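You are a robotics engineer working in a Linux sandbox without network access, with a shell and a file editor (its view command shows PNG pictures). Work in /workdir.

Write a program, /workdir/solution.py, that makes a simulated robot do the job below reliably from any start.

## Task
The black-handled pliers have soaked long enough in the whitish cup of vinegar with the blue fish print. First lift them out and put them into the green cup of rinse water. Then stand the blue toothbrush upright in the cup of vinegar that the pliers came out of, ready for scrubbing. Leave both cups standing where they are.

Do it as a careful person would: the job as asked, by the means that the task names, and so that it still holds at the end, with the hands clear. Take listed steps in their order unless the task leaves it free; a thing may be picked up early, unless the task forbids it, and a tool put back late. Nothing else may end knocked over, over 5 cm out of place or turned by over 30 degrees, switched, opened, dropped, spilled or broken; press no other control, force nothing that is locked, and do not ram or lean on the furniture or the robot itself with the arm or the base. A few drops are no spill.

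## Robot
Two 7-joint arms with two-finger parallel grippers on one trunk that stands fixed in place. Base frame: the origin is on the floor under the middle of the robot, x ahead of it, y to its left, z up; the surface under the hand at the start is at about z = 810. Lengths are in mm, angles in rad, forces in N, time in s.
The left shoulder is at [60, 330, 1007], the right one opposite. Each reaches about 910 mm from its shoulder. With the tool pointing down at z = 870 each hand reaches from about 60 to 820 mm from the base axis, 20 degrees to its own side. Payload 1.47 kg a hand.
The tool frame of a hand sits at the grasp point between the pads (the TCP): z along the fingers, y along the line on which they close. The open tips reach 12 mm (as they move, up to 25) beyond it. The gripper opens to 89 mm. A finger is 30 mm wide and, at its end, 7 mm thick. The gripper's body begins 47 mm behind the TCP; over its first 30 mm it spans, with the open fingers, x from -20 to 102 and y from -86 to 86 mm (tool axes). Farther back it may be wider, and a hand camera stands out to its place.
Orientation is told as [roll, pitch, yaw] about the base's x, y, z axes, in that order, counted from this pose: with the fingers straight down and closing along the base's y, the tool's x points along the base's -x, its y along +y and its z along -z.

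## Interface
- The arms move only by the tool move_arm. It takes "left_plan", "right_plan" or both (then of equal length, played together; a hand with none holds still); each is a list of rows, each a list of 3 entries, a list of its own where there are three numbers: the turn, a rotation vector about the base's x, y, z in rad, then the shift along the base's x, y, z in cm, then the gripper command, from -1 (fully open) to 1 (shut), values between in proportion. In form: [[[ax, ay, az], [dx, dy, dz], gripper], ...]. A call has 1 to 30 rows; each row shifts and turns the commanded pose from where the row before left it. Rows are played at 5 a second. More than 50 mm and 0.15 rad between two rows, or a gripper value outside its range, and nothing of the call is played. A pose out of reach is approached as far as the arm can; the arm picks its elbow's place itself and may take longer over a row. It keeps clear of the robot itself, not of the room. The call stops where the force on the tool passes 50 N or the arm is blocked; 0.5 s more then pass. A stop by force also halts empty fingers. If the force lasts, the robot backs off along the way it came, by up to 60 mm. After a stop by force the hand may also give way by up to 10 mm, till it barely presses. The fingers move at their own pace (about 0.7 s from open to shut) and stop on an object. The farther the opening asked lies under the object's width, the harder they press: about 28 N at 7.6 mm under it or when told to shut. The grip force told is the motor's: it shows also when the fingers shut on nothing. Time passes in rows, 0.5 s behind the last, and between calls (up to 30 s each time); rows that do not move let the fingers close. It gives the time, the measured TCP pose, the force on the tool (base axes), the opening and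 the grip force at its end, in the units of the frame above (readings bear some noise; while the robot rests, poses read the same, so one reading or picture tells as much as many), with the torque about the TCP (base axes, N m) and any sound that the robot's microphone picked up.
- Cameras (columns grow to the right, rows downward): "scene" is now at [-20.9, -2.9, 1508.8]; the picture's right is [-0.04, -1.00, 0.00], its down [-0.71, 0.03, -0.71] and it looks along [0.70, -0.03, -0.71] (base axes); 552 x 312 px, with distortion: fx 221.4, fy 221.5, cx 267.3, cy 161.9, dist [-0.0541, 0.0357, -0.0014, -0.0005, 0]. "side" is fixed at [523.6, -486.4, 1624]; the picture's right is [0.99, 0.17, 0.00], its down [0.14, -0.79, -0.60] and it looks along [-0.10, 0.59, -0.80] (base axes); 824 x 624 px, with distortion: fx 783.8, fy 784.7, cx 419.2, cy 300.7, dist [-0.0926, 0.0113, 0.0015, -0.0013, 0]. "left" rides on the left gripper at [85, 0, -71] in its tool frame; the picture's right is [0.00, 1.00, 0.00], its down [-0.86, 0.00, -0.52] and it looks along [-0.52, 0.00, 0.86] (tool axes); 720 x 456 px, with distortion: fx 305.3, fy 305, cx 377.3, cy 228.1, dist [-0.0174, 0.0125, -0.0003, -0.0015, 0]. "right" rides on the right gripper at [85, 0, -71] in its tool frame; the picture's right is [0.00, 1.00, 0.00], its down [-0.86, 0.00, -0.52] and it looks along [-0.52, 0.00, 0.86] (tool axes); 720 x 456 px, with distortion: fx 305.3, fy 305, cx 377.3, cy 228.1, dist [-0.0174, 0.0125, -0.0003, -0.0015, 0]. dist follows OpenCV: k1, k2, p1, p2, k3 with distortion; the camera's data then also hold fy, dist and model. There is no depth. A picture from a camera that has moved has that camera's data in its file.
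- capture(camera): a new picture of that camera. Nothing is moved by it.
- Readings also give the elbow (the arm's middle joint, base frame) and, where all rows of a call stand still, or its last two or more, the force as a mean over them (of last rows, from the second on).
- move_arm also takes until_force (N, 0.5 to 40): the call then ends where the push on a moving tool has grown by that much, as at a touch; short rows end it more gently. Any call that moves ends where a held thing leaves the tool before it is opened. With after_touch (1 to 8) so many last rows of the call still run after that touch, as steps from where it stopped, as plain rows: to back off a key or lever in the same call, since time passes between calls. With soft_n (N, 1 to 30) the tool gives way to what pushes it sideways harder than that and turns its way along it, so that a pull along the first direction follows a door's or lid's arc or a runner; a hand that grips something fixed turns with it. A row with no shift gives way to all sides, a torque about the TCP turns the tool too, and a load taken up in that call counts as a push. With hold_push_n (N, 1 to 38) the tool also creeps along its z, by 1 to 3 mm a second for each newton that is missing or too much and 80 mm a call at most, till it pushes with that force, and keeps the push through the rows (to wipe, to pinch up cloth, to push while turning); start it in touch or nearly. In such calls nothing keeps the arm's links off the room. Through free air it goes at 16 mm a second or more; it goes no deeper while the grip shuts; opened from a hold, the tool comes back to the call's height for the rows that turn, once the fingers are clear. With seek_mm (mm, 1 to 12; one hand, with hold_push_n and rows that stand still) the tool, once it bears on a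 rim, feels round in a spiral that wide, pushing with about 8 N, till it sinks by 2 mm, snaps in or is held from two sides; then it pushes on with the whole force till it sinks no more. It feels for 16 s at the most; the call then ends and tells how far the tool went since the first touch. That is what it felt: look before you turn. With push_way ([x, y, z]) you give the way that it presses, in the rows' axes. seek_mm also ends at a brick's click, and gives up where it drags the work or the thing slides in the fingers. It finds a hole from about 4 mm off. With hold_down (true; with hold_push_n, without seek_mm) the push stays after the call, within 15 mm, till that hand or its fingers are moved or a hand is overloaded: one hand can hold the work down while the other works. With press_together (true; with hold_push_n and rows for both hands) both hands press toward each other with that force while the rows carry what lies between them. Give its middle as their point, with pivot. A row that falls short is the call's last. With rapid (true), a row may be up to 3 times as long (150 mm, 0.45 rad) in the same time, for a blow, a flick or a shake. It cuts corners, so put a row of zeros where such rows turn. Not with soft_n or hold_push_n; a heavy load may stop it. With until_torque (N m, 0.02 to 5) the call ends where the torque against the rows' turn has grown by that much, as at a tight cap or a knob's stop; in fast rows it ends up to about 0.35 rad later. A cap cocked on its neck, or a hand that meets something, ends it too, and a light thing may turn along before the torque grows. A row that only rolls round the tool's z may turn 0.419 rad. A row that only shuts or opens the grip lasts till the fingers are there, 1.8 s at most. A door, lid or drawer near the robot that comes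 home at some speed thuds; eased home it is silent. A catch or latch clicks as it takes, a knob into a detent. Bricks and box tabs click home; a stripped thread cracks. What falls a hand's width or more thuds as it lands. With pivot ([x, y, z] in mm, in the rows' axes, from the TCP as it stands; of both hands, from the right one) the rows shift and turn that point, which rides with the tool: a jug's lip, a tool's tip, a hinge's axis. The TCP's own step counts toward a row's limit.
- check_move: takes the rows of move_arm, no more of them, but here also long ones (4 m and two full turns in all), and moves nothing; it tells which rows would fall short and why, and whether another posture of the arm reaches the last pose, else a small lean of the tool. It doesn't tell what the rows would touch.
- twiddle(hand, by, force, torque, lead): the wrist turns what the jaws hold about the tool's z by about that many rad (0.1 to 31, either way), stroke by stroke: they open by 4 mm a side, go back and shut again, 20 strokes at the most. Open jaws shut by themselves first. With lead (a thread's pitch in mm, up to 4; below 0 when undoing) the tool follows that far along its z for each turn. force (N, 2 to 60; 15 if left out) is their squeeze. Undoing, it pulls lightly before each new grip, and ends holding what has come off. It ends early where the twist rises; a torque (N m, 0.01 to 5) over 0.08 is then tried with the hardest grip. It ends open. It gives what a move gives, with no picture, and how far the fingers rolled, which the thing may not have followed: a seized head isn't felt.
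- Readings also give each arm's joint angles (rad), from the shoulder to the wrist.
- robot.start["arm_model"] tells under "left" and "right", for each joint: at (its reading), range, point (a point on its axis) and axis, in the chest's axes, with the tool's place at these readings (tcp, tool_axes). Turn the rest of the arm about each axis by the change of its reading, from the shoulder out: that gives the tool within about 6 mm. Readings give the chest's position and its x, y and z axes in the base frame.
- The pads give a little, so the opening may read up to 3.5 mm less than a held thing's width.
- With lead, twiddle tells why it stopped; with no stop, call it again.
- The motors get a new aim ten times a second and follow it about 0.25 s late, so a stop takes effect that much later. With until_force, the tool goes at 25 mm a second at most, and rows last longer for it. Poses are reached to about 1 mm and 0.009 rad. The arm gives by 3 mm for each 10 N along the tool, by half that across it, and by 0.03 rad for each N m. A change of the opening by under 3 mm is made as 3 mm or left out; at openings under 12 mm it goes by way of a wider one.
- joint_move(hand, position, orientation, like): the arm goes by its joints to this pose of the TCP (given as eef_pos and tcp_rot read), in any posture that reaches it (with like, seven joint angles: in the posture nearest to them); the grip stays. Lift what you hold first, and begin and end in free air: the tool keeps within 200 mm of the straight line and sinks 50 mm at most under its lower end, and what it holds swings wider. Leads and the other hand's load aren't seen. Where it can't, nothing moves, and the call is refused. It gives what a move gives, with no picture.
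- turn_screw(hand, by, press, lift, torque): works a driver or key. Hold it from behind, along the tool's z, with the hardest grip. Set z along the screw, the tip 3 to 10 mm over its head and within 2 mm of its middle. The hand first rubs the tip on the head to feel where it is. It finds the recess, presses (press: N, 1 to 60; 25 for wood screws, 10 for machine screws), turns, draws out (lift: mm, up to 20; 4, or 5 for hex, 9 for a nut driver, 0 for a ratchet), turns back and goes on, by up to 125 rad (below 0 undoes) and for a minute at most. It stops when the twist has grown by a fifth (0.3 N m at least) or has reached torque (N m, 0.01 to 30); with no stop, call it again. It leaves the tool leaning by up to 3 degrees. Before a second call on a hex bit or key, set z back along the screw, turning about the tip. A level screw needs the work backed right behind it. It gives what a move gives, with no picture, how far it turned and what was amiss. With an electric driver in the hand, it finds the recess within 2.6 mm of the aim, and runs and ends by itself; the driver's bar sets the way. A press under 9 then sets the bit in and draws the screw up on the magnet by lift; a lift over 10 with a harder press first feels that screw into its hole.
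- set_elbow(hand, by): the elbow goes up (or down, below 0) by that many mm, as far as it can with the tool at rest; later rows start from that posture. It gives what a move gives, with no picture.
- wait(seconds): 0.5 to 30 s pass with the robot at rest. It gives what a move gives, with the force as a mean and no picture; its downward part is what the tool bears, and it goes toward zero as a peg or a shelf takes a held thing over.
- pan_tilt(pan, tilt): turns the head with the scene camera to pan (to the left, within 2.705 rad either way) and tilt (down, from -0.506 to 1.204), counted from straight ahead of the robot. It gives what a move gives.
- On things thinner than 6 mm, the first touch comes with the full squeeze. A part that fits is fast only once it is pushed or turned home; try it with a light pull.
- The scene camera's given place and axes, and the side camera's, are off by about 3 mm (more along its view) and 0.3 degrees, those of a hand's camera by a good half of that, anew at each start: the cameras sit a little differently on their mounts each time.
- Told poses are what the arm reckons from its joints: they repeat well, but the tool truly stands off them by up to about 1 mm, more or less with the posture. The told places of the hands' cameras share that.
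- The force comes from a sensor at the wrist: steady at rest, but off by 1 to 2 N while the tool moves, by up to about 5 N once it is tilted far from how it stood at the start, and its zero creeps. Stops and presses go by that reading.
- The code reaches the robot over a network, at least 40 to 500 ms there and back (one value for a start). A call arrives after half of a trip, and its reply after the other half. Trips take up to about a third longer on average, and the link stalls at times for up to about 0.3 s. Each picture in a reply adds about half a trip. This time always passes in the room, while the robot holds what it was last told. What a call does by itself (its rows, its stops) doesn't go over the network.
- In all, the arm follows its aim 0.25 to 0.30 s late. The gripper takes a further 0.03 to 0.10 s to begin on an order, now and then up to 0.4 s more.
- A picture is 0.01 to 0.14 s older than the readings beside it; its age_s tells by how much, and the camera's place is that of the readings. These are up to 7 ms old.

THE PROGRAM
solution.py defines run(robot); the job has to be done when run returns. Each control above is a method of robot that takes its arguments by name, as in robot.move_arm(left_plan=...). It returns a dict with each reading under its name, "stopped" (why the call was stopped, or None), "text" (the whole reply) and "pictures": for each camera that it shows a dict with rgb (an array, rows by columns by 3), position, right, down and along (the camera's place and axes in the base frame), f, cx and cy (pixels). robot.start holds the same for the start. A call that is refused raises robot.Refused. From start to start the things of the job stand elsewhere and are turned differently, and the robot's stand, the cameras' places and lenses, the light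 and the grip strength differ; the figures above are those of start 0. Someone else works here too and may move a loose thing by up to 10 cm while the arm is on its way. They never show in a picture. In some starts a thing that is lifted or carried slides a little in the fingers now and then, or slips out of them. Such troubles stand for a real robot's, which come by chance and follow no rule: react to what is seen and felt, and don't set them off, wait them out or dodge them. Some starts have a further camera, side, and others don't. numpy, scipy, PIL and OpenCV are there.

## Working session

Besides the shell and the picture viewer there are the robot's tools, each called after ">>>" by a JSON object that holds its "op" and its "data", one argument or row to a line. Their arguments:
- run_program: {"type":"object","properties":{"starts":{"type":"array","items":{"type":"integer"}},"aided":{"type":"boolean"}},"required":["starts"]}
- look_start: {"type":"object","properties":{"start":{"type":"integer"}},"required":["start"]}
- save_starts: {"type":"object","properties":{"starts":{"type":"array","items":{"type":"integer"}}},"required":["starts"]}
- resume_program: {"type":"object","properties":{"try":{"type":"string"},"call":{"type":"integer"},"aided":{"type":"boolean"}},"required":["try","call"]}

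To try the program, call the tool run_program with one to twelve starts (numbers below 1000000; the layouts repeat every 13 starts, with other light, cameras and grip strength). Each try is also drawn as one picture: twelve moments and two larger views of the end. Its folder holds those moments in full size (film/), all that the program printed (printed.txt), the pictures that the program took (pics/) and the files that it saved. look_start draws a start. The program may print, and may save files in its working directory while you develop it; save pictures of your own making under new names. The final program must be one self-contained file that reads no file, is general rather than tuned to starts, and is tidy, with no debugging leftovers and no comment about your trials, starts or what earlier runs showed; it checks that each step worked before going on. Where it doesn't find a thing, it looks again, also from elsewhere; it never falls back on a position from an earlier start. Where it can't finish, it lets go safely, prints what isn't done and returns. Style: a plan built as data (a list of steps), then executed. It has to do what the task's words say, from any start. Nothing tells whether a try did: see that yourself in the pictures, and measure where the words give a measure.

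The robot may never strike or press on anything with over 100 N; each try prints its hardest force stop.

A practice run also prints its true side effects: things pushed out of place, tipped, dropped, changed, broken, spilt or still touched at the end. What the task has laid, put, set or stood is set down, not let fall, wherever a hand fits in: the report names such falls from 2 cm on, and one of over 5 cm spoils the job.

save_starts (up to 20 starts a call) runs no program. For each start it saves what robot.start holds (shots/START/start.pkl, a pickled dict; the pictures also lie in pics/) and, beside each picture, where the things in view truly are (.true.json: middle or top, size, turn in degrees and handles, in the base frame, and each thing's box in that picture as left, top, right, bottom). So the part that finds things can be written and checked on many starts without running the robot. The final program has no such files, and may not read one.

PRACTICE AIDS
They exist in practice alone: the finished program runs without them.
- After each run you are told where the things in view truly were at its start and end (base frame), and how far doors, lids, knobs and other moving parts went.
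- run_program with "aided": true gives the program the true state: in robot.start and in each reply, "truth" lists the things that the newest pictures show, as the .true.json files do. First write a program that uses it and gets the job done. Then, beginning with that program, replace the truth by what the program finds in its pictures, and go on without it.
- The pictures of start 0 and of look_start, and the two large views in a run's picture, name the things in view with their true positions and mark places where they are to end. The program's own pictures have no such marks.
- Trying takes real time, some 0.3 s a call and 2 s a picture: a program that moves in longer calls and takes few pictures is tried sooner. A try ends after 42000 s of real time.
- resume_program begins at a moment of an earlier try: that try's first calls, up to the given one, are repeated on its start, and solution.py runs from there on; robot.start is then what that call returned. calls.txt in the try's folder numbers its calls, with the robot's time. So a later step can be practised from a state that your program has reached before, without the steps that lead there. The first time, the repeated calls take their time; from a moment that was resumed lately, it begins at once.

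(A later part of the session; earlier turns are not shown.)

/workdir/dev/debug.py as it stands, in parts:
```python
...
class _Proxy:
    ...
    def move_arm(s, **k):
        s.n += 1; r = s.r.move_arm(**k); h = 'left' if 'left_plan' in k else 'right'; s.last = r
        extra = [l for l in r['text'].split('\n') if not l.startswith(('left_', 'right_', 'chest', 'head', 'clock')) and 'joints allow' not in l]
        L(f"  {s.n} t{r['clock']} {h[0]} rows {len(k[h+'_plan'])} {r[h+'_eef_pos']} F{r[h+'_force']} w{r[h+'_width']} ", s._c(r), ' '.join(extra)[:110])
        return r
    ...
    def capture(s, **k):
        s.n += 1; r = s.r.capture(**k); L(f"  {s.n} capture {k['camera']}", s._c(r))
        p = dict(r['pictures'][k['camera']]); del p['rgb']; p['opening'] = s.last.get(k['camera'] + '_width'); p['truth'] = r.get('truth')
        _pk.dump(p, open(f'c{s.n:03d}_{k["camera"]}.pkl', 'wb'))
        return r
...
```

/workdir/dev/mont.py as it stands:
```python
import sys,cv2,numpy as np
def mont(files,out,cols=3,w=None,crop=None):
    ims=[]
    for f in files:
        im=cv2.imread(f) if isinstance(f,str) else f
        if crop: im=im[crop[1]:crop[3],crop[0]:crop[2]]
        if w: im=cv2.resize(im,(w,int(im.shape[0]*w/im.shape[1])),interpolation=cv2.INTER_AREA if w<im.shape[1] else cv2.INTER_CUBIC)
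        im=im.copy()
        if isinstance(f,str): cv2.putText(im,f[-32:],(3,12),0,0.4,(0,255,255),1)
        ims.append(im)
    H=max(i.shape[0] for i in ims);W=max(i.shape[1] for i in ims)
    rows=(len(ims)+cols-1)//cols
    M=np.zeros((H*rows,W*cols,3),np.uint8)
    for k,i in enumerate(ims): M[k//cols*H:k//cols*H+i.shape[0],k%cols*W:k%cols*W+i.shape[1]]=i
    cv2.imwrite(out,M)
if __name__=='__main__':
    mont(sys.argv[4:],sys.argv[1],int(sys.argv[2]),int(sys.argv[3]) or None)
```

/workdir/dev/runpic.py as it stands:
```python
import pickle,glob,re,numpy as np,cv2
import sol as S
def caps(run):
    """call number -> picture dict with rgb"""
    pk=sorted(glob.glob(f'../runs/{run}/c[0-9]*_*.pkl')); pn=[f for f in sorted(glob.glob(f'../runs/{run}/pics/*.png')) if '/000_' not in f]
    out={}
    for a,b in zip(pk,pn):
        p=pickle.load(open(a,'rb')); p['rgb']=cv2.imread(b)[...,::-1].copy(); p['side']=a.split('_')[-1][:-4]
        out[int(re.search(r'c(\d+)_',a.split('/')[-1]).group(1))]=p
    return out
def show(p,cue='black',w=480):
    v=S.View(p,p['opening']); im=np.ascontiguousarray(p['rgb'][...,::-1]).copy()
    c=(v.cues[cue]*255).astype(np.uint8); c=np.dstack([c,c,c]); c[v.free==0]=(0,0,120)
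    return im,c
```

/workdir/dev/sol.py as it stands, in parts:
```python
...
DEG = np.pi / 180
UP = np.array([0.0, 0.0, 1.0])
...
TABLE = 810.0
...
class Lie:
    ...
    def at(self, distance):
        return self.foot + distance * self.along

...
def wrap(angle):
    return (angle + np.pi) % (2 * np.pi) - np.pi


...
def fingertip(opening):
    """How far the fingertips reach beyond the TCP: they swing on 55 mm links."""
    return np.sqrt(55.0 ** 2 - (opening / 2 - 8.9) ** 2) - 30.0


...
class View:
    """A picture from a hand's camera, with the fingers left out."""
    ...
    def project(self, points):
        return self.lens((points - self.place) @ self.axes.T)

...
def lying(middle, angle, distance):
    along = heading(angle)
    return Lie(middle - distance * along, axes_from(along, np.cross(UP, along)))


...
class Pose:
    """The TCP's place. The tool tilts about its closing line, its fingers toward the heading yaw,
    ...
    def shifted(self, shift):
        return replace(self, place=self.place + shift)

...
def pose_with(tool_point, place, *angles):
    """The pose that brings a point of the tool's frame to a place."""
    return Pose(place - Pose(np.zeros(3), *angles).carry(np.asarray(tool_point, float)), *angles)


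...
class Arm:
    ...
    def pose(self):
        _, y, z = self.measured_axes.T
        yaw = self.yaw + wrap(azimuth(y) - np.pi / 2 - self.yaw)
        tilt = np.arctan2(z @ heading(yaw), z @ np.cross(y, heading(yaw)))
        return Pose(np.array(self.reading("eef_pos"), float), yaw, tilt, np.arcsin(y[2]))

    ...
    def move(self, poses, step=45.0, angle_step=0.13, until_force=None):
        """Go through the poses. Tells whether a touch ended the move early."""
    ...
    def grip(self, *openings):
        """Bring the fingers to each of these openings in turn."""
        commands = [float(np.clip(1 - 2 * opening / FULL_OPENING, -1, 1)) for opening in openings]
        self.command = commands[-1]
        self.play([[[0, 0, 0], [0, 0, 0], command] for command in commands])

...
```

```bash
cd /workdir; echo "### 1"; sed -n 1,22p runs/013_start1/log.txt | cut -c1-170; echo "### 2"; awk '/== take pliers/{p=1} p' runs/013_start2/log.txt | grep -v "^    cups" | head -150 | cut -c1-190
```

```text
### 1
== survey
    cups W[729.4  78.8]0.77 G[ 492.5 -299.7]0.64 W[951.4 417.7]0.52
    find_in_cup foot[729.7  63.1 812.6] lean 14 az 53 s0.58
    find_lying foot[659.4 306.8 815. ] lean 90 az -105 s0.90
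== find pliers
  2 t7.4 r rows 27 [259.9, -480.2, 1200.0] F[-0.3, 0.1, -0.4] w88.8  long[741,72,889]y-155t70 rins[492,-301,877]y39t0 blue[634,214,818]y-105t0 
  4 t13.9 l rows 27 [652.3, 92.1, 1053.1] F[-0.1, 0.2, 0.4] w88.8  fish[730,78,877]y-90t0 
  5 capture left 
    cups W[729.5  77. ]0.86
    find_in_cup foot[711.1  69.9 813. ] lean 20 az 23 s0.72
== approach pliers rinse
  7 t17.8 l rows 7 [756.2, 70.9, 1031.0] F[0.5, 0.0, 0.0] w88.8   
   grasp left 183 -40 [ 0.4 -0.9 -0. ]
== take pliers
  8 capture left 
    cups W[730.9  77. ]0.96
    find_in_cup foot[703.8  68.4 812.2] lean 17 az 11 s0.29
!! SETBACK the pliers did not show under the hand
== recover
  9 t20.1 l rows 3 [756.3, 69.9, 1071.2] F[-0.6, -0.1, 0.1] w88.8   
== find pliers
  11 t22.7 l rows 7 [635.5, 101.1, 1053.5] F[-0.1, -0.4, 0.1] w88.8   
### 2
== take pliers
  8 capture left 
    find_in_cup foot[608.2 195.  813.1] lean 20 az 16 s0.70
  9 t21.7 l rows 3 [644.4, 231.0, 1004.7] F[0.2, -0.2, 0.3] w88.7   
  10 capture left 
    find_in_cup foot[608.8 195.8 813.1] lean 20 az 16 s0.68
  11 t24.8 l rows 1 [644.4, 230.7, 1005.0] F[0.3, -0.1, 0.2] w25.8   
  12 t27.5 l rows 9 [645.1, 231.7, 973.0] F[0.3, -0.2, 0.4] w25.8   
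  13 capture left 
  14 t30.2 l rows 4 [645.2, 231.0, 973.2] F[0.2, -1.3, 1.1] w8.8  long[637,196,887]y-168t69 
   pose [191. -10.  -8.] held foot [-68.3  50.3 144.7] top [11.3 23.2  6.3]
== lift pliers
  15 t32.5 l rows 6 [616.8, 216.4, 985.5] F[0.4, -0.4, -0.5] w8.8  long[625,188,897]y176t82 
  16 t35.2 l rows 9 [613.5, 218.4, 1131.5] F[0.5, -0.3, -0.3] w8.8  long[632,190,1045]y151t88 
  17 capture left 
    find_held foot[623.6 207.3 965.3] lean 4 az -54 s0.54
== carry pliers rinse
  19 t39.4 l rows 10 [479.7, 41.7, 1135.2] F[0.3, -0.2, -0.3] w8.8  long[472,10,1046]y153t84 
   entry 157 -23
== lower pliers rinse
  20 capture left 
    find_held foot[480.1  13.4 996.2] lean 5 az 74 s0.50
  21 capture right 
== watch rinse
  23 t44.6 r rows 12 [298.2, -289.8, 1175.5] F[-0.3, 0.1, 0.0] w88.7  long[472,10,1046]y152t84 
  24 capture right 
  25 t48.8 l rows 13 [481.3, 41.0, 1078.9] F[0.2, -0.2, -0.3] w8.8  long[472,9,989]y156t84 
  26 capture left long[472,9,990]y156t84
    find_held foot[467.2  28.4 908.6] lean 7 az -43 s0.54
  27 t53.2 l rows 13 [482.2, 38.4, 1014.2] F[0.5, -0.4, -0.1] w8.8  long[473,7,924]y151t84 
  28 t55.6 l rows 7 [482.9, 37.9, 990.3] F[0.2, -0.2, -0.1] w8.8  long[475,6,900]y152t84 
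  29 t58.6 l rows 17 [483.3, 38.1, 982.4] F[0.6, -0.2, 1.5] w8.8  long[475,6,893]y152t84 stopped in row 11 (left hand): the force on the tool changed by as much as was asked; the commanded p
== release pliers
  30 t60.4 l rows 3 [483.0, 37.9, 982.3] F[0.2, -0.3, 1.1] w25.5  long[478,5,892]y156t81 
  31 t62.5 l rows 6 [470.0, 39.0, 1071.1] F[0.2, -0.1, 1.1] w25.5   
== check_stands pliers rinse
  33 t66.2 r rows 12 [259.9, -480.1, 1199.9] F[-0.2, 0.0, -0.3] w88.7   
  35 t68.7 l rows 6 [398.3, 67.9, 1054.0] F[-0.2, -0.2, 1.3] w25.5   
  36 capture left 
    find_in_cup foot[476.6  20.9 812.5] lean 5 az -41 s0.72
== find toothbrush
  38 t72.9 l rows 7 [326.0, 210.1, 985.2] F[0.1, -0.3, 1.7] w25.5   
  39 capture left 
    find_lying foot[464.6 222.7 815. ] lean 90 az -143 s0.87
== approach toothbrush vinegar
  41 t78.3 l rows 16 [345.2, 132.6, 899.1] F[0.7, -0.5, 0.6] w25.5   
   grasp left 217 -30 [ 0.6 -0.8  0. ]
== take toothbrush
  42 capture left 
    find_lying foot[464.9 222.9 815. ] lean 90 az -143 s0.86
  43 t80.7 l rows 4 [345.4, 134.1, 862.0] F[0.4, -0.5, 0.9] w25.5   
  44 capture left 
    find_lying foot[465.4 223.5 815. ] lean 90 az -143 s0.86
  45 t82.8 l rows 2 [346.2, 133.8, 851.2] F[0.5, -0.4, 1.1] w25.5   
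  46 t85.8 l rows 10 [346.4, 132.9, 839.1] F[0.2, -0.3, 1.4] w25.5   stopped in row 10 (left hand): the force on the tool changed by as much as was asked; the commanded pose now l
  47 t87.0 l rows 1 [345.4, 134.0, 840.4] F[0.3, -0.4, 1.1] w25.5   
  48 capture left 
    find_lying foot[465.2 223.3 815. ] lean 90 az -143 s0.85
  49 t89.8 l rows 4 [345.4, 133.9, 840.3] F[0.3, -0.5, 1.1] w9.5  blue[389,166,818]y-143t1 
   pose [217. -30.   0.] held foot [117.2   0.3  96.2] top [-46.    0.    2.8]
== lift toothbrush
  50 t91.3 l rows 3 [345.5, 134.2, 855.1] F[0.2, -0.3, 0.7] w9.5  blue[389,166,833]y-143t1 
  51 t92.9 l rows 3 [345.4, 134.3, 900.9] F[0.0, -0.5, 0.9] w9.5  blue[389,166,879]y-143t1 
  52 capture left 
    find_held foot[465.  223.7 875.6] lean 89 az -143 s0.85
== carry toothbrush vinegar
  54 t97.7 l rows 30 [402.8, 146.7, 1072.2] F[0.0, -0.2, 0.7] w0.0  blue[432,76,819]y-166t37 heard: thud stopped in row 15 (left hand): the held thing left the tool; the commanded pose is no
!! SETBACK the left arm was stopped: stopped in row 15 (left hand): the held thing left the tool; the commanded pose is now the measured one
== recover
  55 t99.0 l rows 1 [402.8, 146.7, 1072.2] F[0.0, -0.1, 0.7] w24.1  blue[430,83,818]y-167t11 
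  56 t100.2 l rows 1 [402.8, 146.7, 1072.2] F[-0.1, -0.2, 0.7] w24.1   
== find toothbrush
  58 t102.9 l rows 7 [550.2, 216.1, 1054.2] F[0.0, -0.5, 1.7] w24.1   
  59 capture left 
    find_in_cup foot[620.3 193.7 812.3] lean 10 az 164 s0.00
  61 t106.3 l rows 7 [397.6, 68.8, 1054.1] F[-0.2, 0.0, 1.5] w24.1   
  62 capture left 
    find_in_cup foot[454.6   5.8 812.4] lean 11 az 132 s0.00
  64 t109.4 l rows 5 [418.3, 136.6, 1150.0] F[-0.2, -0.1, 1.5] w24.1   
  65 capture left 
    find_lying foot[520.1 103.8 815. ] lean 90 az -167 s0.89
  67 t113.1 l rows 6 [372.3, 129.6, 984.4] F[0.0, -0.1, 1.4] w24.1   
  68 capture left 
    find_lying foot[522.5 105.  815. ] lean 90 az -166 s0.86
== approach toothbrush vinegar
  70 t118.2 l rows 14 [369.6, 68.2, 899.0] F[0.1, -0.6, 1.5] w24.1   
   grasp left 194 -45 [ 0.2 -1.   0. ]
== take toothbrush
  71 capture left 
    find_lying foot[523.  104.6 815. ] lean 90 az -167 s0.86
  72 t120.7 l rows 4 [371.3, 67.8, 861.0] F[0.2, -0.7, 1.8] w24.1   
  73 capture left 
    find_lying foot[522.7 104.6 815. ] lean 90 az -167 s0.87
  74 t122.8 l rows 2 [369.8, 69.5, 850.9] F[0.4, -0.6, 1.6] w24.1   
  75 t125.9 l rows 11 [370.1, 67.2, 838.3] F[0.4, -0.7, 1.6] w24.1   stopped in row 11 (left hand): the force on the tool changed by as much as was asked; the commanded pose now l
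  76 t127.0 l rows 1 [370.2, 69.2, 839.2] F[0.1, -0.7, 1.6] w24.1   
  77 capture left 
    find_lying foot[523.7 104.9 815. ] lean 90 az -167 s0.86
  78 t130.1 l rows 4 [370.0, 69.0, 839.2] F[0.2, -0.8, 1.6] w9.9  blue[430,83,818]y-167t4 
   pose [193. -45.  -0.] held foot [ 94.5   0.8 128.7] top [-38.5   0.1  -4.2]
== lift toothbrush
  79 t131.6 l rows 3 [369.8, 69.0, 854.5] F[-0.2, -0.5, 1.4] w9.9  blue[430,83,833]y-167t4 
  80 t133.1 l rows 3 [369.8, 69.1, 899.3] F[0.0, -0.6, 1.7] w9.9  blue[429,83,878]y-167t4 
  81 capture left blue[430,83,879]y-167t4
    find_held foot[523.5 103.9 874.5] lean 89 az -167 s0.87
== carry toothbrush vinegar
  83 t136.0 l rows 30 [370.1, 69.2, 1019.1] F[0.3, -0.6, 1.5] w0.0  blue[399,82,818]y-167t8 stopped in row 5 (left hand): the held thing left the tool; the commanded pose is now the measured
!! SETBACK the left arm was stopped: stopped in row 5 (left hand): the held thing left the tool; the commanded pose is now the measured one
== recover
  84 t137.3 l rows 1 [370.1, 69.2, 1019.2] F[0.3, -0.7, 1.7] w24.1  blue[399,82,818]y-167t11 
  85 t138.8 l rows 3 [369.9, 69.8, 1067.0] F[0.1, -0.5, 1.4] w24.1   
== find toothbrush
  87 t141.7 l rows 8 [547.8, 214.1, 1053.9] F[0.2, -0.6, 1.4] w24.1   
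  88 capture left 
    find_in_cup foot[621.2 194.1 812.5] lean 11 az 166 s0.00
  90 t145.2 l rows 7 [397.0, 68.9, 1053.9] F[-0.1, -0.1, 1.4] w24.1   
  91 capture left 
    find_in_cup foot[454.5   9.2 812.5] lean 11 az 135 s0.00
  93 t148.2 l rows 5 [418.0, 136.6, 1149.7] F[-0.2, -0.3, 1.6] w24.1   
  94 capture left 
    find_lying foot[373.5  79.7 815. ] lean 90 az 10 s0.51
  96 t152.0 l rows 6 [381.5, 136.2, 985.4] F[0.0, -0.5, 1.6] w24.1   
  97 capture left 
    find_lying foot[490.3 102.7 815. ] lean 90 az -167 s0.88
== approach toothbrush vinegar
  99 t157.1 l rows 14 [344.0, 69.1, 899.3] F[-0.1, -0.5, 1.4] w24.1   
   grasp left 193 -30 [ 0.2 -1.   0. ]
== take toothbrush
  100 capture left 
    find_lying foot[491.9 103.3 815. ] lean 90 az -167 s0.88
  101 t159.5 l rows 4 [347.0, 68.9, 861.8] F[0.2, -0.4, 1.3] w24.1   
  102 capture left 
    find_lying foot[492.5 103.5 815. ] lean 90 az -167 s0.86
  103 t161.6 l rows 2 [347.2, 69.9, 851.7] F[0.2, -0.5, 1.3] w24.1   
  104 t164.5 l rows 10 [347.1, 70.7, 839.2] F[0.3, -0.8, 1.7] w24.1   stopped in row 10 (left hand): the force on the tool changed by as much as was asked; the commanded pose now l
  105 t165.7 l rows 1 [347.3, 69.5, 840.1] F[0.3, -0.3, 1.2] w24.1   
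  106 capture left 
    find_lying foot[492.8 103.3 815. ] lean 90 az -167 s0.86
  107 t168.6 l rows 4 [347.2, 69.6, 840.0] F[0.3, -0.4, 1.2] w9.5  blue[399,83,818]y-167t12 
   pose [193. -30.   0.] held foot [117.6  -0.1  95.6] top [-45.8  -0.6   2.7]
== lift toothbrush
  108 t170.1 l rows 3 [346.7, 69.8, 855.7] F[0.3, -0.4, 0.8] w9.5  blue[399,83,834]y-167t11 
  109 t171.7 l rows 3 [347.1, 68.9, 899.9] F[-0.1, -0.4, 0.9] w9.5  blue[399,82,878]y-167t11 
  110 capture left 
    find_held foot[492.7 103.  874. ] lean 89 az -167 s0.87
== carry toothbrush vinegar
  112 t174.7 l rows 30 [346.9, 69.1, 1062.2] F[0.0, -0.4, 1.1] w0.0  blue[245,56,573]y36t70 stopped in row 6 (left hand): the held thing left the tool; the commanded pose is now the measured
!! SETBACK the left arm was stopped: stopped in row 6 (left hand): the held thing left the tool; the commanded pose is now the measured one
== recover
  113 t176.2 l rows 1 [346.9, 69.2, 1062.1] F[0.2, -0.4, 0.9] w24.1  blue[239,-1,47]y23t175 heard: thud, thud
```

```bash
cd /workdir; grep -h -A1 "grip\|w9\.\|w10\." runs/012_start2/log.txt | grep -v cups | sed -n 1,12p | cut -c1-150; cat > solution.py <<'E'
import numpy as np
def T(r): return [(t['name'][:6],t['centre'],t['yaw'],t['tilt'],t['foot_top_z']) for t in r['truth'] if t['name'] in ('blue toothbrush',)]
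def run(robot):
    for i in range(10):
        r=robot.wait(seconds=1.5); print(r['left_width'],r['left_gripper_force'],T(r))
    robot.capture(camera='left')
    for i in range(8):
        r=robot.move_arm(left_plan=[[[0,0,0],[0,0,3*(-1)**i],1]]*2); print(r['left_width'],r['left_gripper_force'],T(r))
E
cd dev; python3 - <<'E'
from runpic import *
from mont import mont
c=caps('009_start0'); p=c[60]; v=S.View(p,88.8); u=v.project(np.array([621,161,1064.]))
M=np.array([[5,0,300-5*u[0]],[0,5,450-5*u[1]]],float)
a=cv2.warpAffine(np.ascontiguousarray(p['rgb'][...,::-1]),M,(600,900),flags=cv2.INTER_CUBIC)
c=caps('013_start2'); b=[cv2.resize(np.ascontiguousarray(c[n]['rgb'][150:456,280:480,::-1]),None,fx=2.9,fy=2.9,interpolation=cv2.INTER_CUBIC) for n in (48,52)]
mont([a]+b,'/tmp/a.png',3)
E
```

```text
  34 t60.6 l rows 6 [466.6, 19.0, 953.8] F[1.9, -1.3, 5.9] w9.2  long[454,-20,889]y170t70 rins[463,-5,876]y65t0 stopped in row 6 (left hand): the held
!! SETBACK the left arm was stopped: stopped in row 6 (left hand): the held thing left the tool; the commanded pose is now the measured one
--
  70 t116.2 l rows 6 [395.3, 180.4, 840.0] F[0.4, -0.6, 1.0] w9.5   
  71 t117.3 l rows 1 [395.3, 180.4, 840.0] F[0.3, -0.5, 1.0] w9.5   
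== lift toothbrush
  72 t118.6 l rows 2 [395.4, 180.6, 855.0] F[0.3, -0.4, 0.7] w9.5  blue[438,213,834]y-143t0 
  73 t120.2 l rows 3 [395.5, 180.3, 900.7] F[0.2, -0.5, 0.8] w9.5  blue[438,213,879]y-143t0 
  74 capture left 
```

>>> {"op": "resume_program", "data": {
  "try": "013_start2",
  "call": 52,
  "aided": true
}}

```text
start 2: the program ran to its end; ended at 128 s after 19 calls; force stops 0; side effects: none; picture: runs/014_start2/film.png
truly, at the start (base frame, mm): long-nose pliers middle [641.0, 191.0, 889.0], turned -155.0 degrees; rinse cup middle [464.0, 18.0, 877.0], turned 54.0 degrees; blue toothbrush middle [389.0, 166.0, 818.0], turned -143.0 degrees; pliers handle middle [632.0, 215.0, 893.0], turned to -0.0 degrees (shut 0.0, open 42.0); fish print cup middle [630.0, 197.0, 877.0], turned -90.0 degrees
truly, at the end (base frame, mm): long-nose pliers middle [478.0, 5.0, 892.0], turned 156.0 degrees; rinse cup middle [464.0, 18.0, 877.0], turned 54.0 degrees; blue toothbrush middle [381.0, 151.0, 818.0], turned -143.0 degrees; pliers handle middle [486.0, 30.0, 897.0], turned to 0.3 degrees (shut 0.0, open 42.0); fish print cup middle [630.0, 197.0, 877.0], turned -90.0 degrees
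truly, parts that move: pliers handle turns from 0 (shut) to 42 (open) degrees: -0 at the start, -0 to 0.3 on the way, 0.3 at the end
9.5 28.0 [('blue t', [389.0, 166.0, 879.0], -143.0, 1, [870.0, 887.0])]
9.5 28.1 [('blue t', [389.0, 166.0, 879.0], -143.0, 1, [870.0, 887.0])]
9.5 27.9 [('blue t', [389.0, 166.0, 878.0], -143.0, 1, [870.0, 887.0])]
9.5 28.2 [('blue t', [389.0, 166.0, 878.0], -143.0, 1, [870.0, 887.0])]
9.5 27.9 [('blue t', [389.0, 166.0, 878.0], -143.0, 1, [869.0, 887.0])]
9.5 28.6 [('blue t', [389.0, 166.0, 878.0], -143.0, 1, [869.0, 887.0])]
9.5 27.8 [('blue t', [389.0, 166.0, 878.0], -143.0, 1, [869.0, 887.0])]
9.5 28.0 [('blue t', [389.0, 166.0, 878.0], -143.0, 1, [869.0, 887.0])]
9.5 27.6 [('blue t', [389.0, 166.0, 878.0], -143.0, 1, [869.0, 887.0])]
9.5 27.5 [('blue t', [389.0, 166.0, 878.0], -143.0, 1, [869.0, 887.0])]
9.5 27.6 [('blue t', [389.0, 166.0, 939.0], -143.0, 1, [929.0, 948.0])]
8.8 27.9 [('blue t', [387.0, 165.0, 876.0], -142.0, 3, [864.0, 888.0])]
8.8 27.7 [('blue t', [386.0, 165.0, 937.0], -142.0, 3, [925.0, 949.0])]
8.8 28.0 [('blue t', [387.0, 165.0, 876.0], -142.0, 3, [864.0, 888.0])]
0.0 22.3 [('blue t', [392.0, 137.0, 817.0], -143.0, 101, [808.0, 827.0])]
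0.0 22.4 [('blue t', [381.0, 151.0, 818.0], -143.0, 11, [809.0, 828.0])]
0.0 22.9 [('blue t', [381.0, 151.0, 818.0], -143.0, 11, [809.0, 828.0])]
0.0 22.8 [('blue t', [381.0, 151.0, 818.0], -143.0, 11, [809.0, 828.0])]
```

View /tmp/a.png

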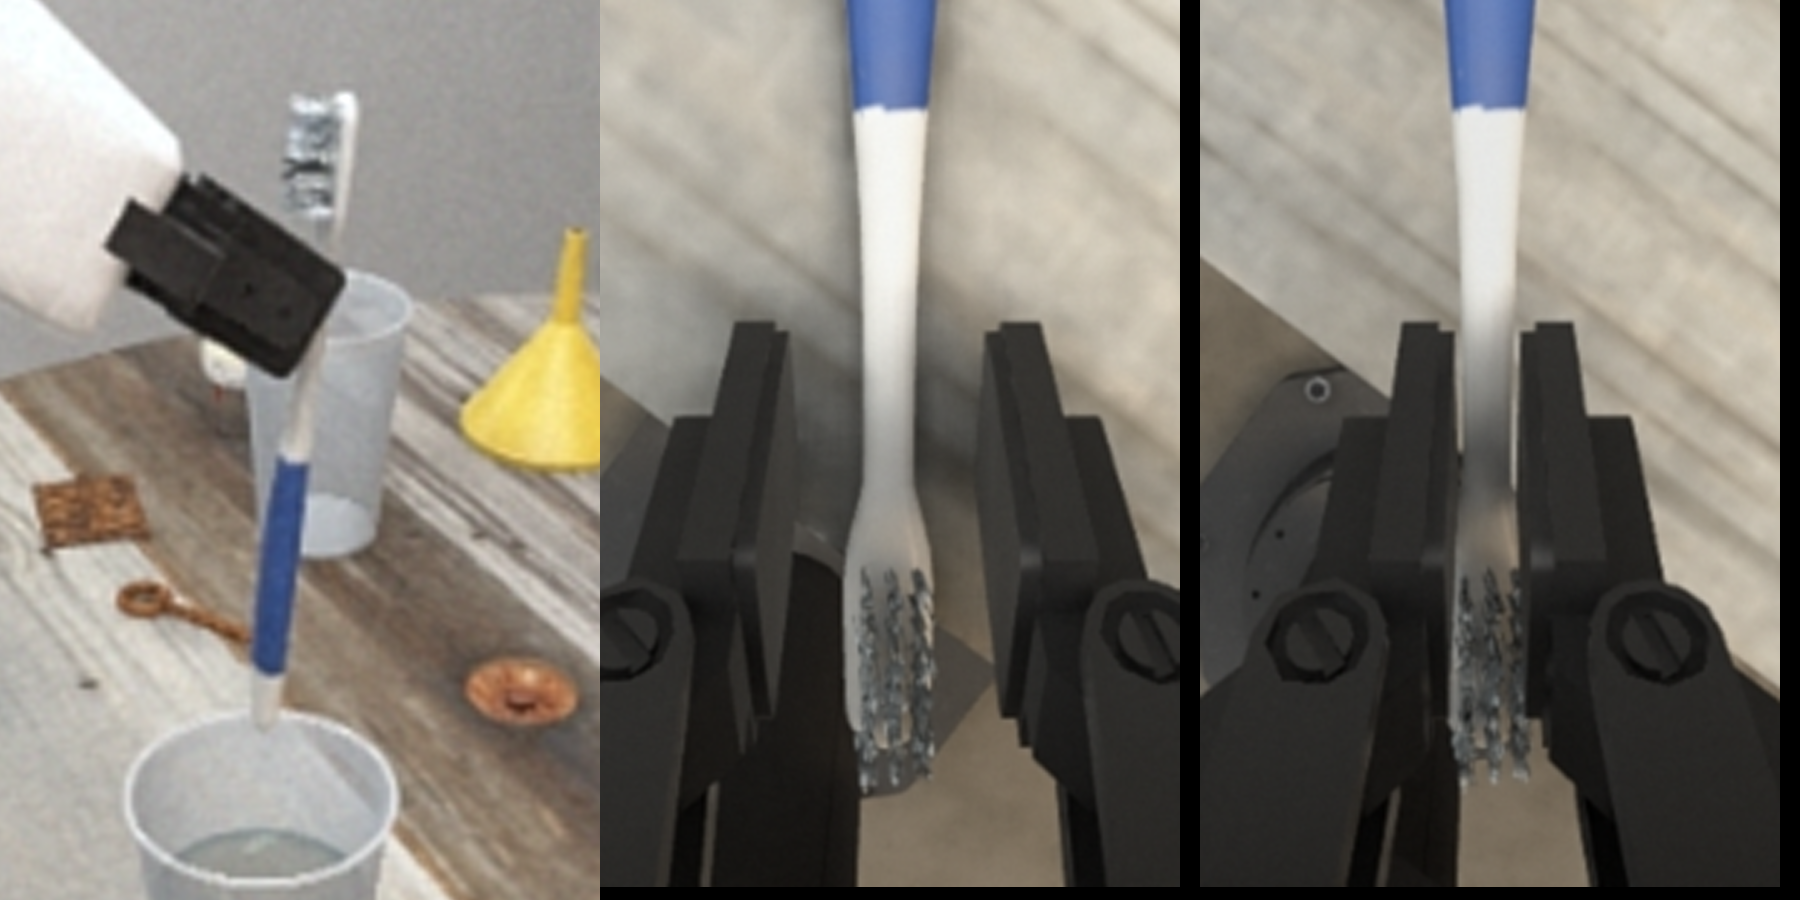

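```bash
cd /workdir; cat > solution.py <<'E'
import numpy as np
def T(r): 
    t=[t for t in r['truth'] if t['name']=='long-nose pliers']
    return t and (np.round(np.array(t[0]['centre'])-r['left_eef_pos']),t[0]['yaw'],t[0]['tilt'])
def run(robot):
    robot.capture(camera='left')
    for i in range(30):
        r=robot.move_arm(left_plan=[[[0,0,0],[0,0,3*(-1)**(i+1)],1]]*3); print(i,r['clock'],r['left_width'],T(r))
        if r['stopped']: break
E
```

```text
(no output)
```

>>> {"op": "resume_program", "data": {
  "try": "013_start2",
  "call": 17,
  "aided": true
}}

```text
start 2: the program ran to its end; ended at 83 s after 31 calls; force stops 0; side effects: pliers arm is still touched; picture: runs/015_start2/film.png
truly, at the start (base frame, mm): long-nose pliers middle [641.0, 191.0, 889.0], turned -155.0 degrees; rinse cup middle [464.0, 18.0, 877.0], turned 54.0 degrees; blue toothbrush middle [389.0, 166.0, 818.0], turned -143.0 degrees; pliers handle middle [632.0, 215.0, 893.0], turned to -0.0 degrees (shut 0.0, open 42.0); fish print cup middle [630.0, 197.0, 877.0], turned -90.0 degrees
truly, at the end (base frame, mm): long-nose pliers middle [630.0, 193.0, 1035.0], turned 147.0 degrees; rinse cup middle [464.0, 18.0, 877.0], turned 54.0 degrees; blue toothbrush middle [389.0, 166.0, 818.0], turned -143.0 degrees; pliers handle middle [621.0, 217.0, 1042.0], turned to 0.6 degrees (shut 0.0, open 42.0); fish print cup middle [630.0, 197.0, 877.0], turned -90.0 degrees; dry leaf scrap middle [778.0, 274.0, 811.0], turned -90.0 degrees; eye bolt middle [670.0, 450.0, 814.0], turned -60.0 degrees
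truly, parts that move: pliers handle turns from 0 (shut) to 42 (open) degrees: -0 at the start, -0 to 0.6 on the way, 0.6 at the end
0 37.9 8.8 (array([ 19., -28., -87.]), 149.0, 89)
1 39.4 8.8 (array([ 19., -28., -87.]), 150.0, 88)
2 41.0 8.8 (array([ 16., -28., -90.]), 159.0, 88)
3 42.5 8.8 (array([ 15., -28., -90.]), 160.0, 87)
4 44.0 8.8 (array([ 16., -28., -91.]), 158.0, 88)
5 45.5 8.8 (array([ 15., -28., -91.]), 159.0, 87)
6 47.0 8.8 (array([ 15., -28., -94.]), 159.0, 87)
7 48.6 8.8 (array([ 15., -27., -94.]), 159.0, 87)
8 50.1 8.8 (array([ 15., -28., -94.]), 158.0, 87)
9 51.6 8.8 (array([ 15., -27., -94.]), 158.0, 87)
10 53.1 8.8 (array([ 16., -27., -94.]), 157.0, 87)
11 54.7 8.8 (array([ 16., -27., -94.]), 157.0, 87)
12 56.2 8.8 (array([ 16., -27., -94.]), 156.0, 87)
13 57.7 8.8 (array([ 15., -27., -94.]), 156.0, 87)
14 59.3 8.8 (array([ 15., -27., -94.]), 155.0, 87)
15 60.9 8.8 (array([ 16., -27., -94.]), 155.0, 87)
16 62.6 8.8 (array([ 16., -27., -94.]), 155.0, 87)
17 64.1 8.8 (array([ 16., -27., -94.]), 155.0, 87)
18 65.7 8.8 (array([ 16., -27., -94.]), 154.0, 87)
19 67.2 8.8 (array([ 16., -27., -94.]), 154.0, 87)
20 68.7 8.8 (array([ 16., -27., -94.]), 153.0, 87)
21 70.2 8.8 (array([ 16., -27., -95.]), 154.0, 87)
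22 71.8 8.8 (array([ 17., -27., -94.]), 153.0, 87)
23 73.4 8.8 (array([ 16., -28., -94.]), 153.0, 87)
24 75.0 8.8 (array([ 17., -27., -94.]), 152.0, 87)
25 76.5 8.8 (array([ 17., -26., -94.]), 153.0, 87)
26 78.0 8.8 (array([ 17., -27., -95.]), 152.0, 87)
27 79.5 8.8 (array([ 16., -26., -97.]), 148.0, 87)
28 81.0 8.8 (array([ 16., -26., -97.]), 148.0, 87)
29 82.6 8.8 (array([ 16., -26., -98.]), 148.0, 87)
```

```bash
cd /workdir/dev; cat > xgrip.py <<'E'

def run(robot):
    arm=Arm.__new__(Arm); rd=dict(robot.start); arm.robot,arm.side,arm.readings,arm.sign,arm.command,arm.yaw=robot,'left',rd,1,1-2*26/88.8,217*DEG
    arm.camera_shift=np.zeros(3)
    def tb(r=None):
        t=[t for t in (r or rd)['truth'] if t['name']=='blue toothbrush']; return t[0] if t else None
    for dist,tilt,n in TRIALS:
        arm.move([Pose(np.array([400.,170,950]),217*DEG,-30*DEG)]); t=tb(robot.capture(camera='left'))
        if abs(t['tilt'])>20: print('rolled',t['tilt'])
        lie=lying(np.append(t['centre'][:2],815),t['yaw']*DEG,95); yaw=217*DEG+wrap(t['yaw']*DEG-217*DEG)
        p=pose_with((15*np.clip(tilt/8,-1,1),0,fingertip(8)),np.append(lie.at(dist)[:2],TABLE+0.8),yaw,tilt*DEG)
        arm.move([p.shifted(40*UP),p.shifted(10*UP)],step=20)
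        arm.move([p.shifted(-3*UP)],step=1.5,until_force=3); z=arm.pose.place[2]-p.place[2]
        arm.move([p.shifted((z+0.4)*UP)]); arm.grip(19,15.5,12.2,0)
        robot.capture(camera='left')
        print('grip',dist,tilt,'touch',round(z,1),'w',arm.opening,rd['left_force'])
        p=arm.pose; last=None; o=[]
        for i in range(n):
            try: arm.move([p.shifted((45 if i%2==0 else 15)*UP)],step=8)
            except Setback as e: o.append(f'{i}:DROP'); break
            t=tb(); rel=np.array(t['centre'])-arm.pose.place
            if last is None or np.abs(rel-last).max()>1.8: o.append(f'{i}:{np.round(rel)} t{t["tilt"]} w{arm.opening}')
            last=rel
        else: arm.move([p.shifted(12*UP)],step=8); arm.move([p],step=2,until_force=3)
        print('  ',' '.join(o)); arm.grip(26); arm.move([p.shifted(50*UP)])
E
(cat sol.py; echo "TRIALS=[(158,-15,24),(95,-30,24),(172,0,24),(95,-15,24),(150,-30,24),(160,-30,24)]"; cat xgrip.py) > ../solution.py
```

```text
(no output)
```

>>> {"op": "resume_program", "data": {
  "try": "013_start2",
  "call": 41,
  "aided": true
}}

```text
start 2: the program ran to its end; ended at 406 s after 192 calls; force stops 0; side effects: none; picture: runs/016_start2/film.png
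truly, at the start (base frame, mm): long-nose pliers middle [641.0, 191.0, 889.0], turned -155.0 degrees; rinse cup middle [464.0, 18.0, 877.0], turned 54.0 degrees; blue toothbrush middle [389.0, 166.0, 818.0], turned -143.0 degrees; pliers handle middle [632.0, 215.0, 893.0], turned to -0.0 degrees (shut 0.0, open 42.0); fish print cup middle [630.0, 197.0, 877.0], turned -90.0 degrees
truly, at the end (base frame, mm): long-nose pliers middle [476.0, 6.0, 892.0], turned 157.0 degrees; rinse cup middle [464.0, 18.0, 877.0], turned 54.0 degrees; blue toothbrush middle [385.0, 160.0, 818.0], turned -148.0 degrees; pliers handle middle [484.0, 31.0, 897.0], turned to 0.3 degrees (shut 0.0, open 42.0); fish print cup middle [630.0, 197.0, 877.0], turned -90.0 degrees
truly, parts that move: pliers handle turns from 0 (shut) to 42 (open) degrees: -0 at the start, -0 to 0.3 on the way, 0.3 at the end
grip 158 -15 touch -0.6 w 11.6 [0.4, -0.1, 0.7]
   0:[ 44.  33. -20.] t2 w11.6 5:[ 42.  33. -20.] t4 w11.2 12:[ 40.  31. -22.] t5 w10.5
grip 95 -30 touch -0.5 w 12.2 [0.2, -0.3, 1.1]
   0:[ -1.  -1. -20.] t0 w12.2
grip 172 0 touch -0.6 w 13.3 [-0.1, -0.2, 0.1]
   0:[ 61.  46. -16.] t0 w13.3 3:[ 62.  47. -19.] t4 w12.9 4:[ 62.  46. -22.] t6 w12.9
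grip 95 -15 touch -0.5 w 12.9 [0.2, -0.3, 0.8]
   0:[ -6.  -4. -20.] t2 w12.9 7:DROP
grip 150 -30 touch -0.5 w 9.5 [0.0, -0.7, 1.0]
   0:[ 45.  30. -31.] t15 w9.5 1:[ 44.  30. -27.] t12 w9.5 5:[ 43.  27. -27.] t10 w9.2
grip 160 -30 touch -0.7 w 11.9 [-0.3, -0.7, 1.1]
   0:[ 54.  36. -21.] t9 w11.9 11:[ 52.  34. -22.] t7 w11.6
```

```bash
cd /workdir; for s in 3 4; do echo "#### $s"; awk '/== approach pliers/{p=1} p' runs/013_start$s/log.txt | grep -v "^    cups\|capture left $" | awk '/== find toothbrush/{exit} 1' | cut -c1-150; done
```

```text
#### 3
== approach pliers rinse
  7 t17.2 l rows 8 [709.1, 155.1, 1031.0] F[-0.9, 0.2, -0.7] w88.8   
   grasp left 190 -20 [ 0.4 -0.9 -0. ]
== take pliers
    find_in_cup foot[660.3 162.2 813.4] lean 20 az 20 s0.68
  9 t18.8 l rows 2 [713.1, 158.5, 1004.7] F[-0.6, 0.6, -0.2] w88.8   
    find_in_cup foot[660.4 163.1 813.8] lean 20 az 18 s0.73
  11 t20.8 l rows 1 [713.7, 158.5, 1005.6] F[-1.4, 0.4, -0.6] w25.9   
  12 t23.2 l rows 9 [712.9, 158.5, 973.0] F[-0.9, 0.3, 0.1] w25.9   
  14 t25.3 l rows 4 [713.1, 158.5, 973.0] F[-0.7, -0.6, 0.0] w9.6   
   pose [190. -20.  13.] held foot [-100.   -49.2  125.4] top [  2.  -22.6   2.4]
== lift pliers
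  15 t27.5 l rows 7 [684.1, 143.8, 985.2] F[-1.5, 0.5, -1.7] w9.1  long[683,156,899]y-172t86 
  16 t29.9 l rows 9 [680.9, 141.8, 1132.8] F[-1.8, 0.9, -1.7] w9.1  long[695,154,1046]y2t96 
  17 capture left long[695,155,1046]y2t96
    find_held foot[699.7 173.6 961.9] lean 6 az -156 s0.59
== carry pliers rinse
  19 t33.1 l rows 9 [638.9, -57.0, 1134.0] F[-1.2, 0.6, -1.6] w9.1  long[647,-53,1046]y-107t89 
   entry 162 -33
== lower pliers rinse
    find_held foot[649.3 -38.6 960.6] lean 1 az 54 s0.59
  21 t34.5 l rows 1 [647.7, -55.1, 1135.9] F[-1.1, 0.3, -1.2] w9.1  long[655,-50,1048]y-113t89 
    find_held foot[656.2 -36.5 962.1] lean 1 az 49 s0.58
  23 t38.2 l rows 13 [647.0, -55.0, 1079.4] F[-1.6, 0.4, -1.2] w8.9  long[656,-51,990]y-84t91 
    find_held foot[660.4 -36.9 902.7] lean 1 az 124 s0.58
  25 capture right long[656,-51,990]y-83t91
== watch rinse
  27 t42.0 r rows 12 [472.8, -344.3, 1174.5] F[0.7, -0.4, -0.1] w88.8   
  28 capture right 
  29 t45.5 l rows 13 [646.9, -53.9, 1014.4] F[-1.4, 0.4, -1.3] w9.1  long[658,-52,921]y-65t93 
  30 t47.5 l rows 7 [647.1, -53.7, 990.1] F[-1.3, 0.1, -1.4] w9.1  long[659,-51,897]y-59t93 
  31 t49.4 l rows 19 [647.4, -54.0, 987.6] F[-1.1, 0.4, 0.3] w9.1  long[659,-52,894]y-59t93 stopped in row 7 (left hand): the force on the tool change
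== release pliers
  32 t50.8 l rows 3 [647.2, -53.4, 987.7] F[-1.6, 0.4, 0.0] w25.7  long[627,-45,886]y-22t115 rins[632,-37,877]y147t0 
  33 t52.6 l rows 6 [633.4, -43.8, 1071.1] F[-1.2, 0.5, -0.5] w25.7   
== check_stands pliers rinse
  35 t55.7 r rows 12 [259.5, -480.1, 1200.3] F[0.6, 0.0, 0.1] w88.8   
  37 t57.4 l rows 5 [562.9, 10.6, 1054.3] F[-1.6, 0.7, 0.3] w25.7   
    find_in_cup foot[656.9 -50.1 812.5] lean 13 az 145 s0.28
  40 t60.6 l rows 8 [513.6, -37.9, 1063.7] F[-2.0, 1.0, -0.6] w25.7   
    find_in_cup foot[663.9 -36.9 813.9] lean 23 az 168 s0.50
#### 4
== approach pliers rinse
  7 t19.1 l rows 8 [709.6, 107.3, 1033.3] F[-0.3, 0.0, 0.2] w88.8   
   grasp left 185 -20 [ 0.4 -0.9 -0. ]
== take pliers
    find_in_cup foot[660.8 113.3 813.3] lean 20 az 19 s0.71
  9 t22.1 l rows 3 [714.4, 111.1, 1004.6] F[-0.1, 0.3, 0.2] w88.8   
    find_in_cup foot[661.5 114.  813.8] lean 19 az 19 s0.72
  11 t24.5 l rows 1 [714.4, 111.2, 1003.7] F[-0.4, -0.2, 0.3] w25.9   
  12 t26.9 l rows 8 [713.3, 108.7, 974.2] F[-0.2, 0.4, 0.2] w25.9   
  14 t29.4 l rows 4 [713.2, 108.9, 974.0] F[-0.8, -0.2, 1.4] w9.6  long[691,110,889]y-157t71 
   pose [186. -20.  14.] held foot [-100.9  -48.8  125.6] top [  0.3 -23.1   1.8]
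== lift pliers
  15 t31.4 l rows 6 [686.6, 94.9, 985.7] F[-0.3, 0.4, -0.6] w9.2  long[689,107,898]y-158t88 
  16 t34.0 l rows 9 [681.5, 91.3, 1132.8] F[-0.2, 0.0, -0.9] w9.2  long[694,105,1046]y2t95 
    find_held foot[697.5 122.4 961.9] lean 5 az -152 s0.57
== carry pliers rinse
  19 t37.4 l rows 8 [515.1, 82.1, 1135.9] F[-0.5, -0.1, -1.2] w9.2  long[520,89,1047]y-134t87 
   entry 168 -32
== lower pliers rinse
  20 capture left long[520,89,1047]y-133t88
    find_held foot[518.6 101.  962.3] lean 3 az 25 s0.53
  21 t41.5 l rows 13 [519.1, 84.0, 1080.8] F[-0.6, 0.1, -0.9] w9.2  long[525,90,992]y-121t88 
    find_held foot[524.2 102.2 905.8] lean 2 az 41 s0.53
  23 capture right 
== watch rinse
  25 t46.3 r rows 12 [340.8, -208.4, 1175.1] F[-1.0, -0.5, -0.3] w88.8   
  26 capture right 
  27 t50.4 l rows 14 [523.3, 84.8, 1015.7] F[-0.5, 0.2, -1.1] w9.2  long[529,92,927]y-128t88 
  28 t52.7 l rows 7 [522.5, 85.8, 991.7] F[-0.9, -0.4, -0.6] w9.2  long[528,92,903]y-124t88 rins[504,103,877]y-47t0 
  29 t55.9 l rows 20 [522.4, 85.7, 982.8] F[-1.3, -0.1, 0.5] w9.2  long[527,92,894]y-129t88 rins[505,103,877]y-48t0 stopped in row 12 (left hand): the
== release pliers
  30 t57.7 l rows 3 [522.6, 85.8, 982.8] F[-0.6, -0.1, 0.4] w25.5  long[526,93,894]y-107t89 
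  31 t59.7 l rows 6 [507.5, 95.0, 1071.8] F[-0.4, 0.0, 0.4] w25.5   
== check_stands pliers rinse
  33 t63.2 r rows 12 [259.6, -480.4, 1200.5] F[0.2, 0.1, -0.2] w88.8   
  35 t65.2 l rows 5 [431.3, 140.2, 1052.9] F[-0.5, 0.2, 0.5] w25.5   
    find_in_cup foot[529.2 103.3 812.1] lean 2 az 127 s0.64
```

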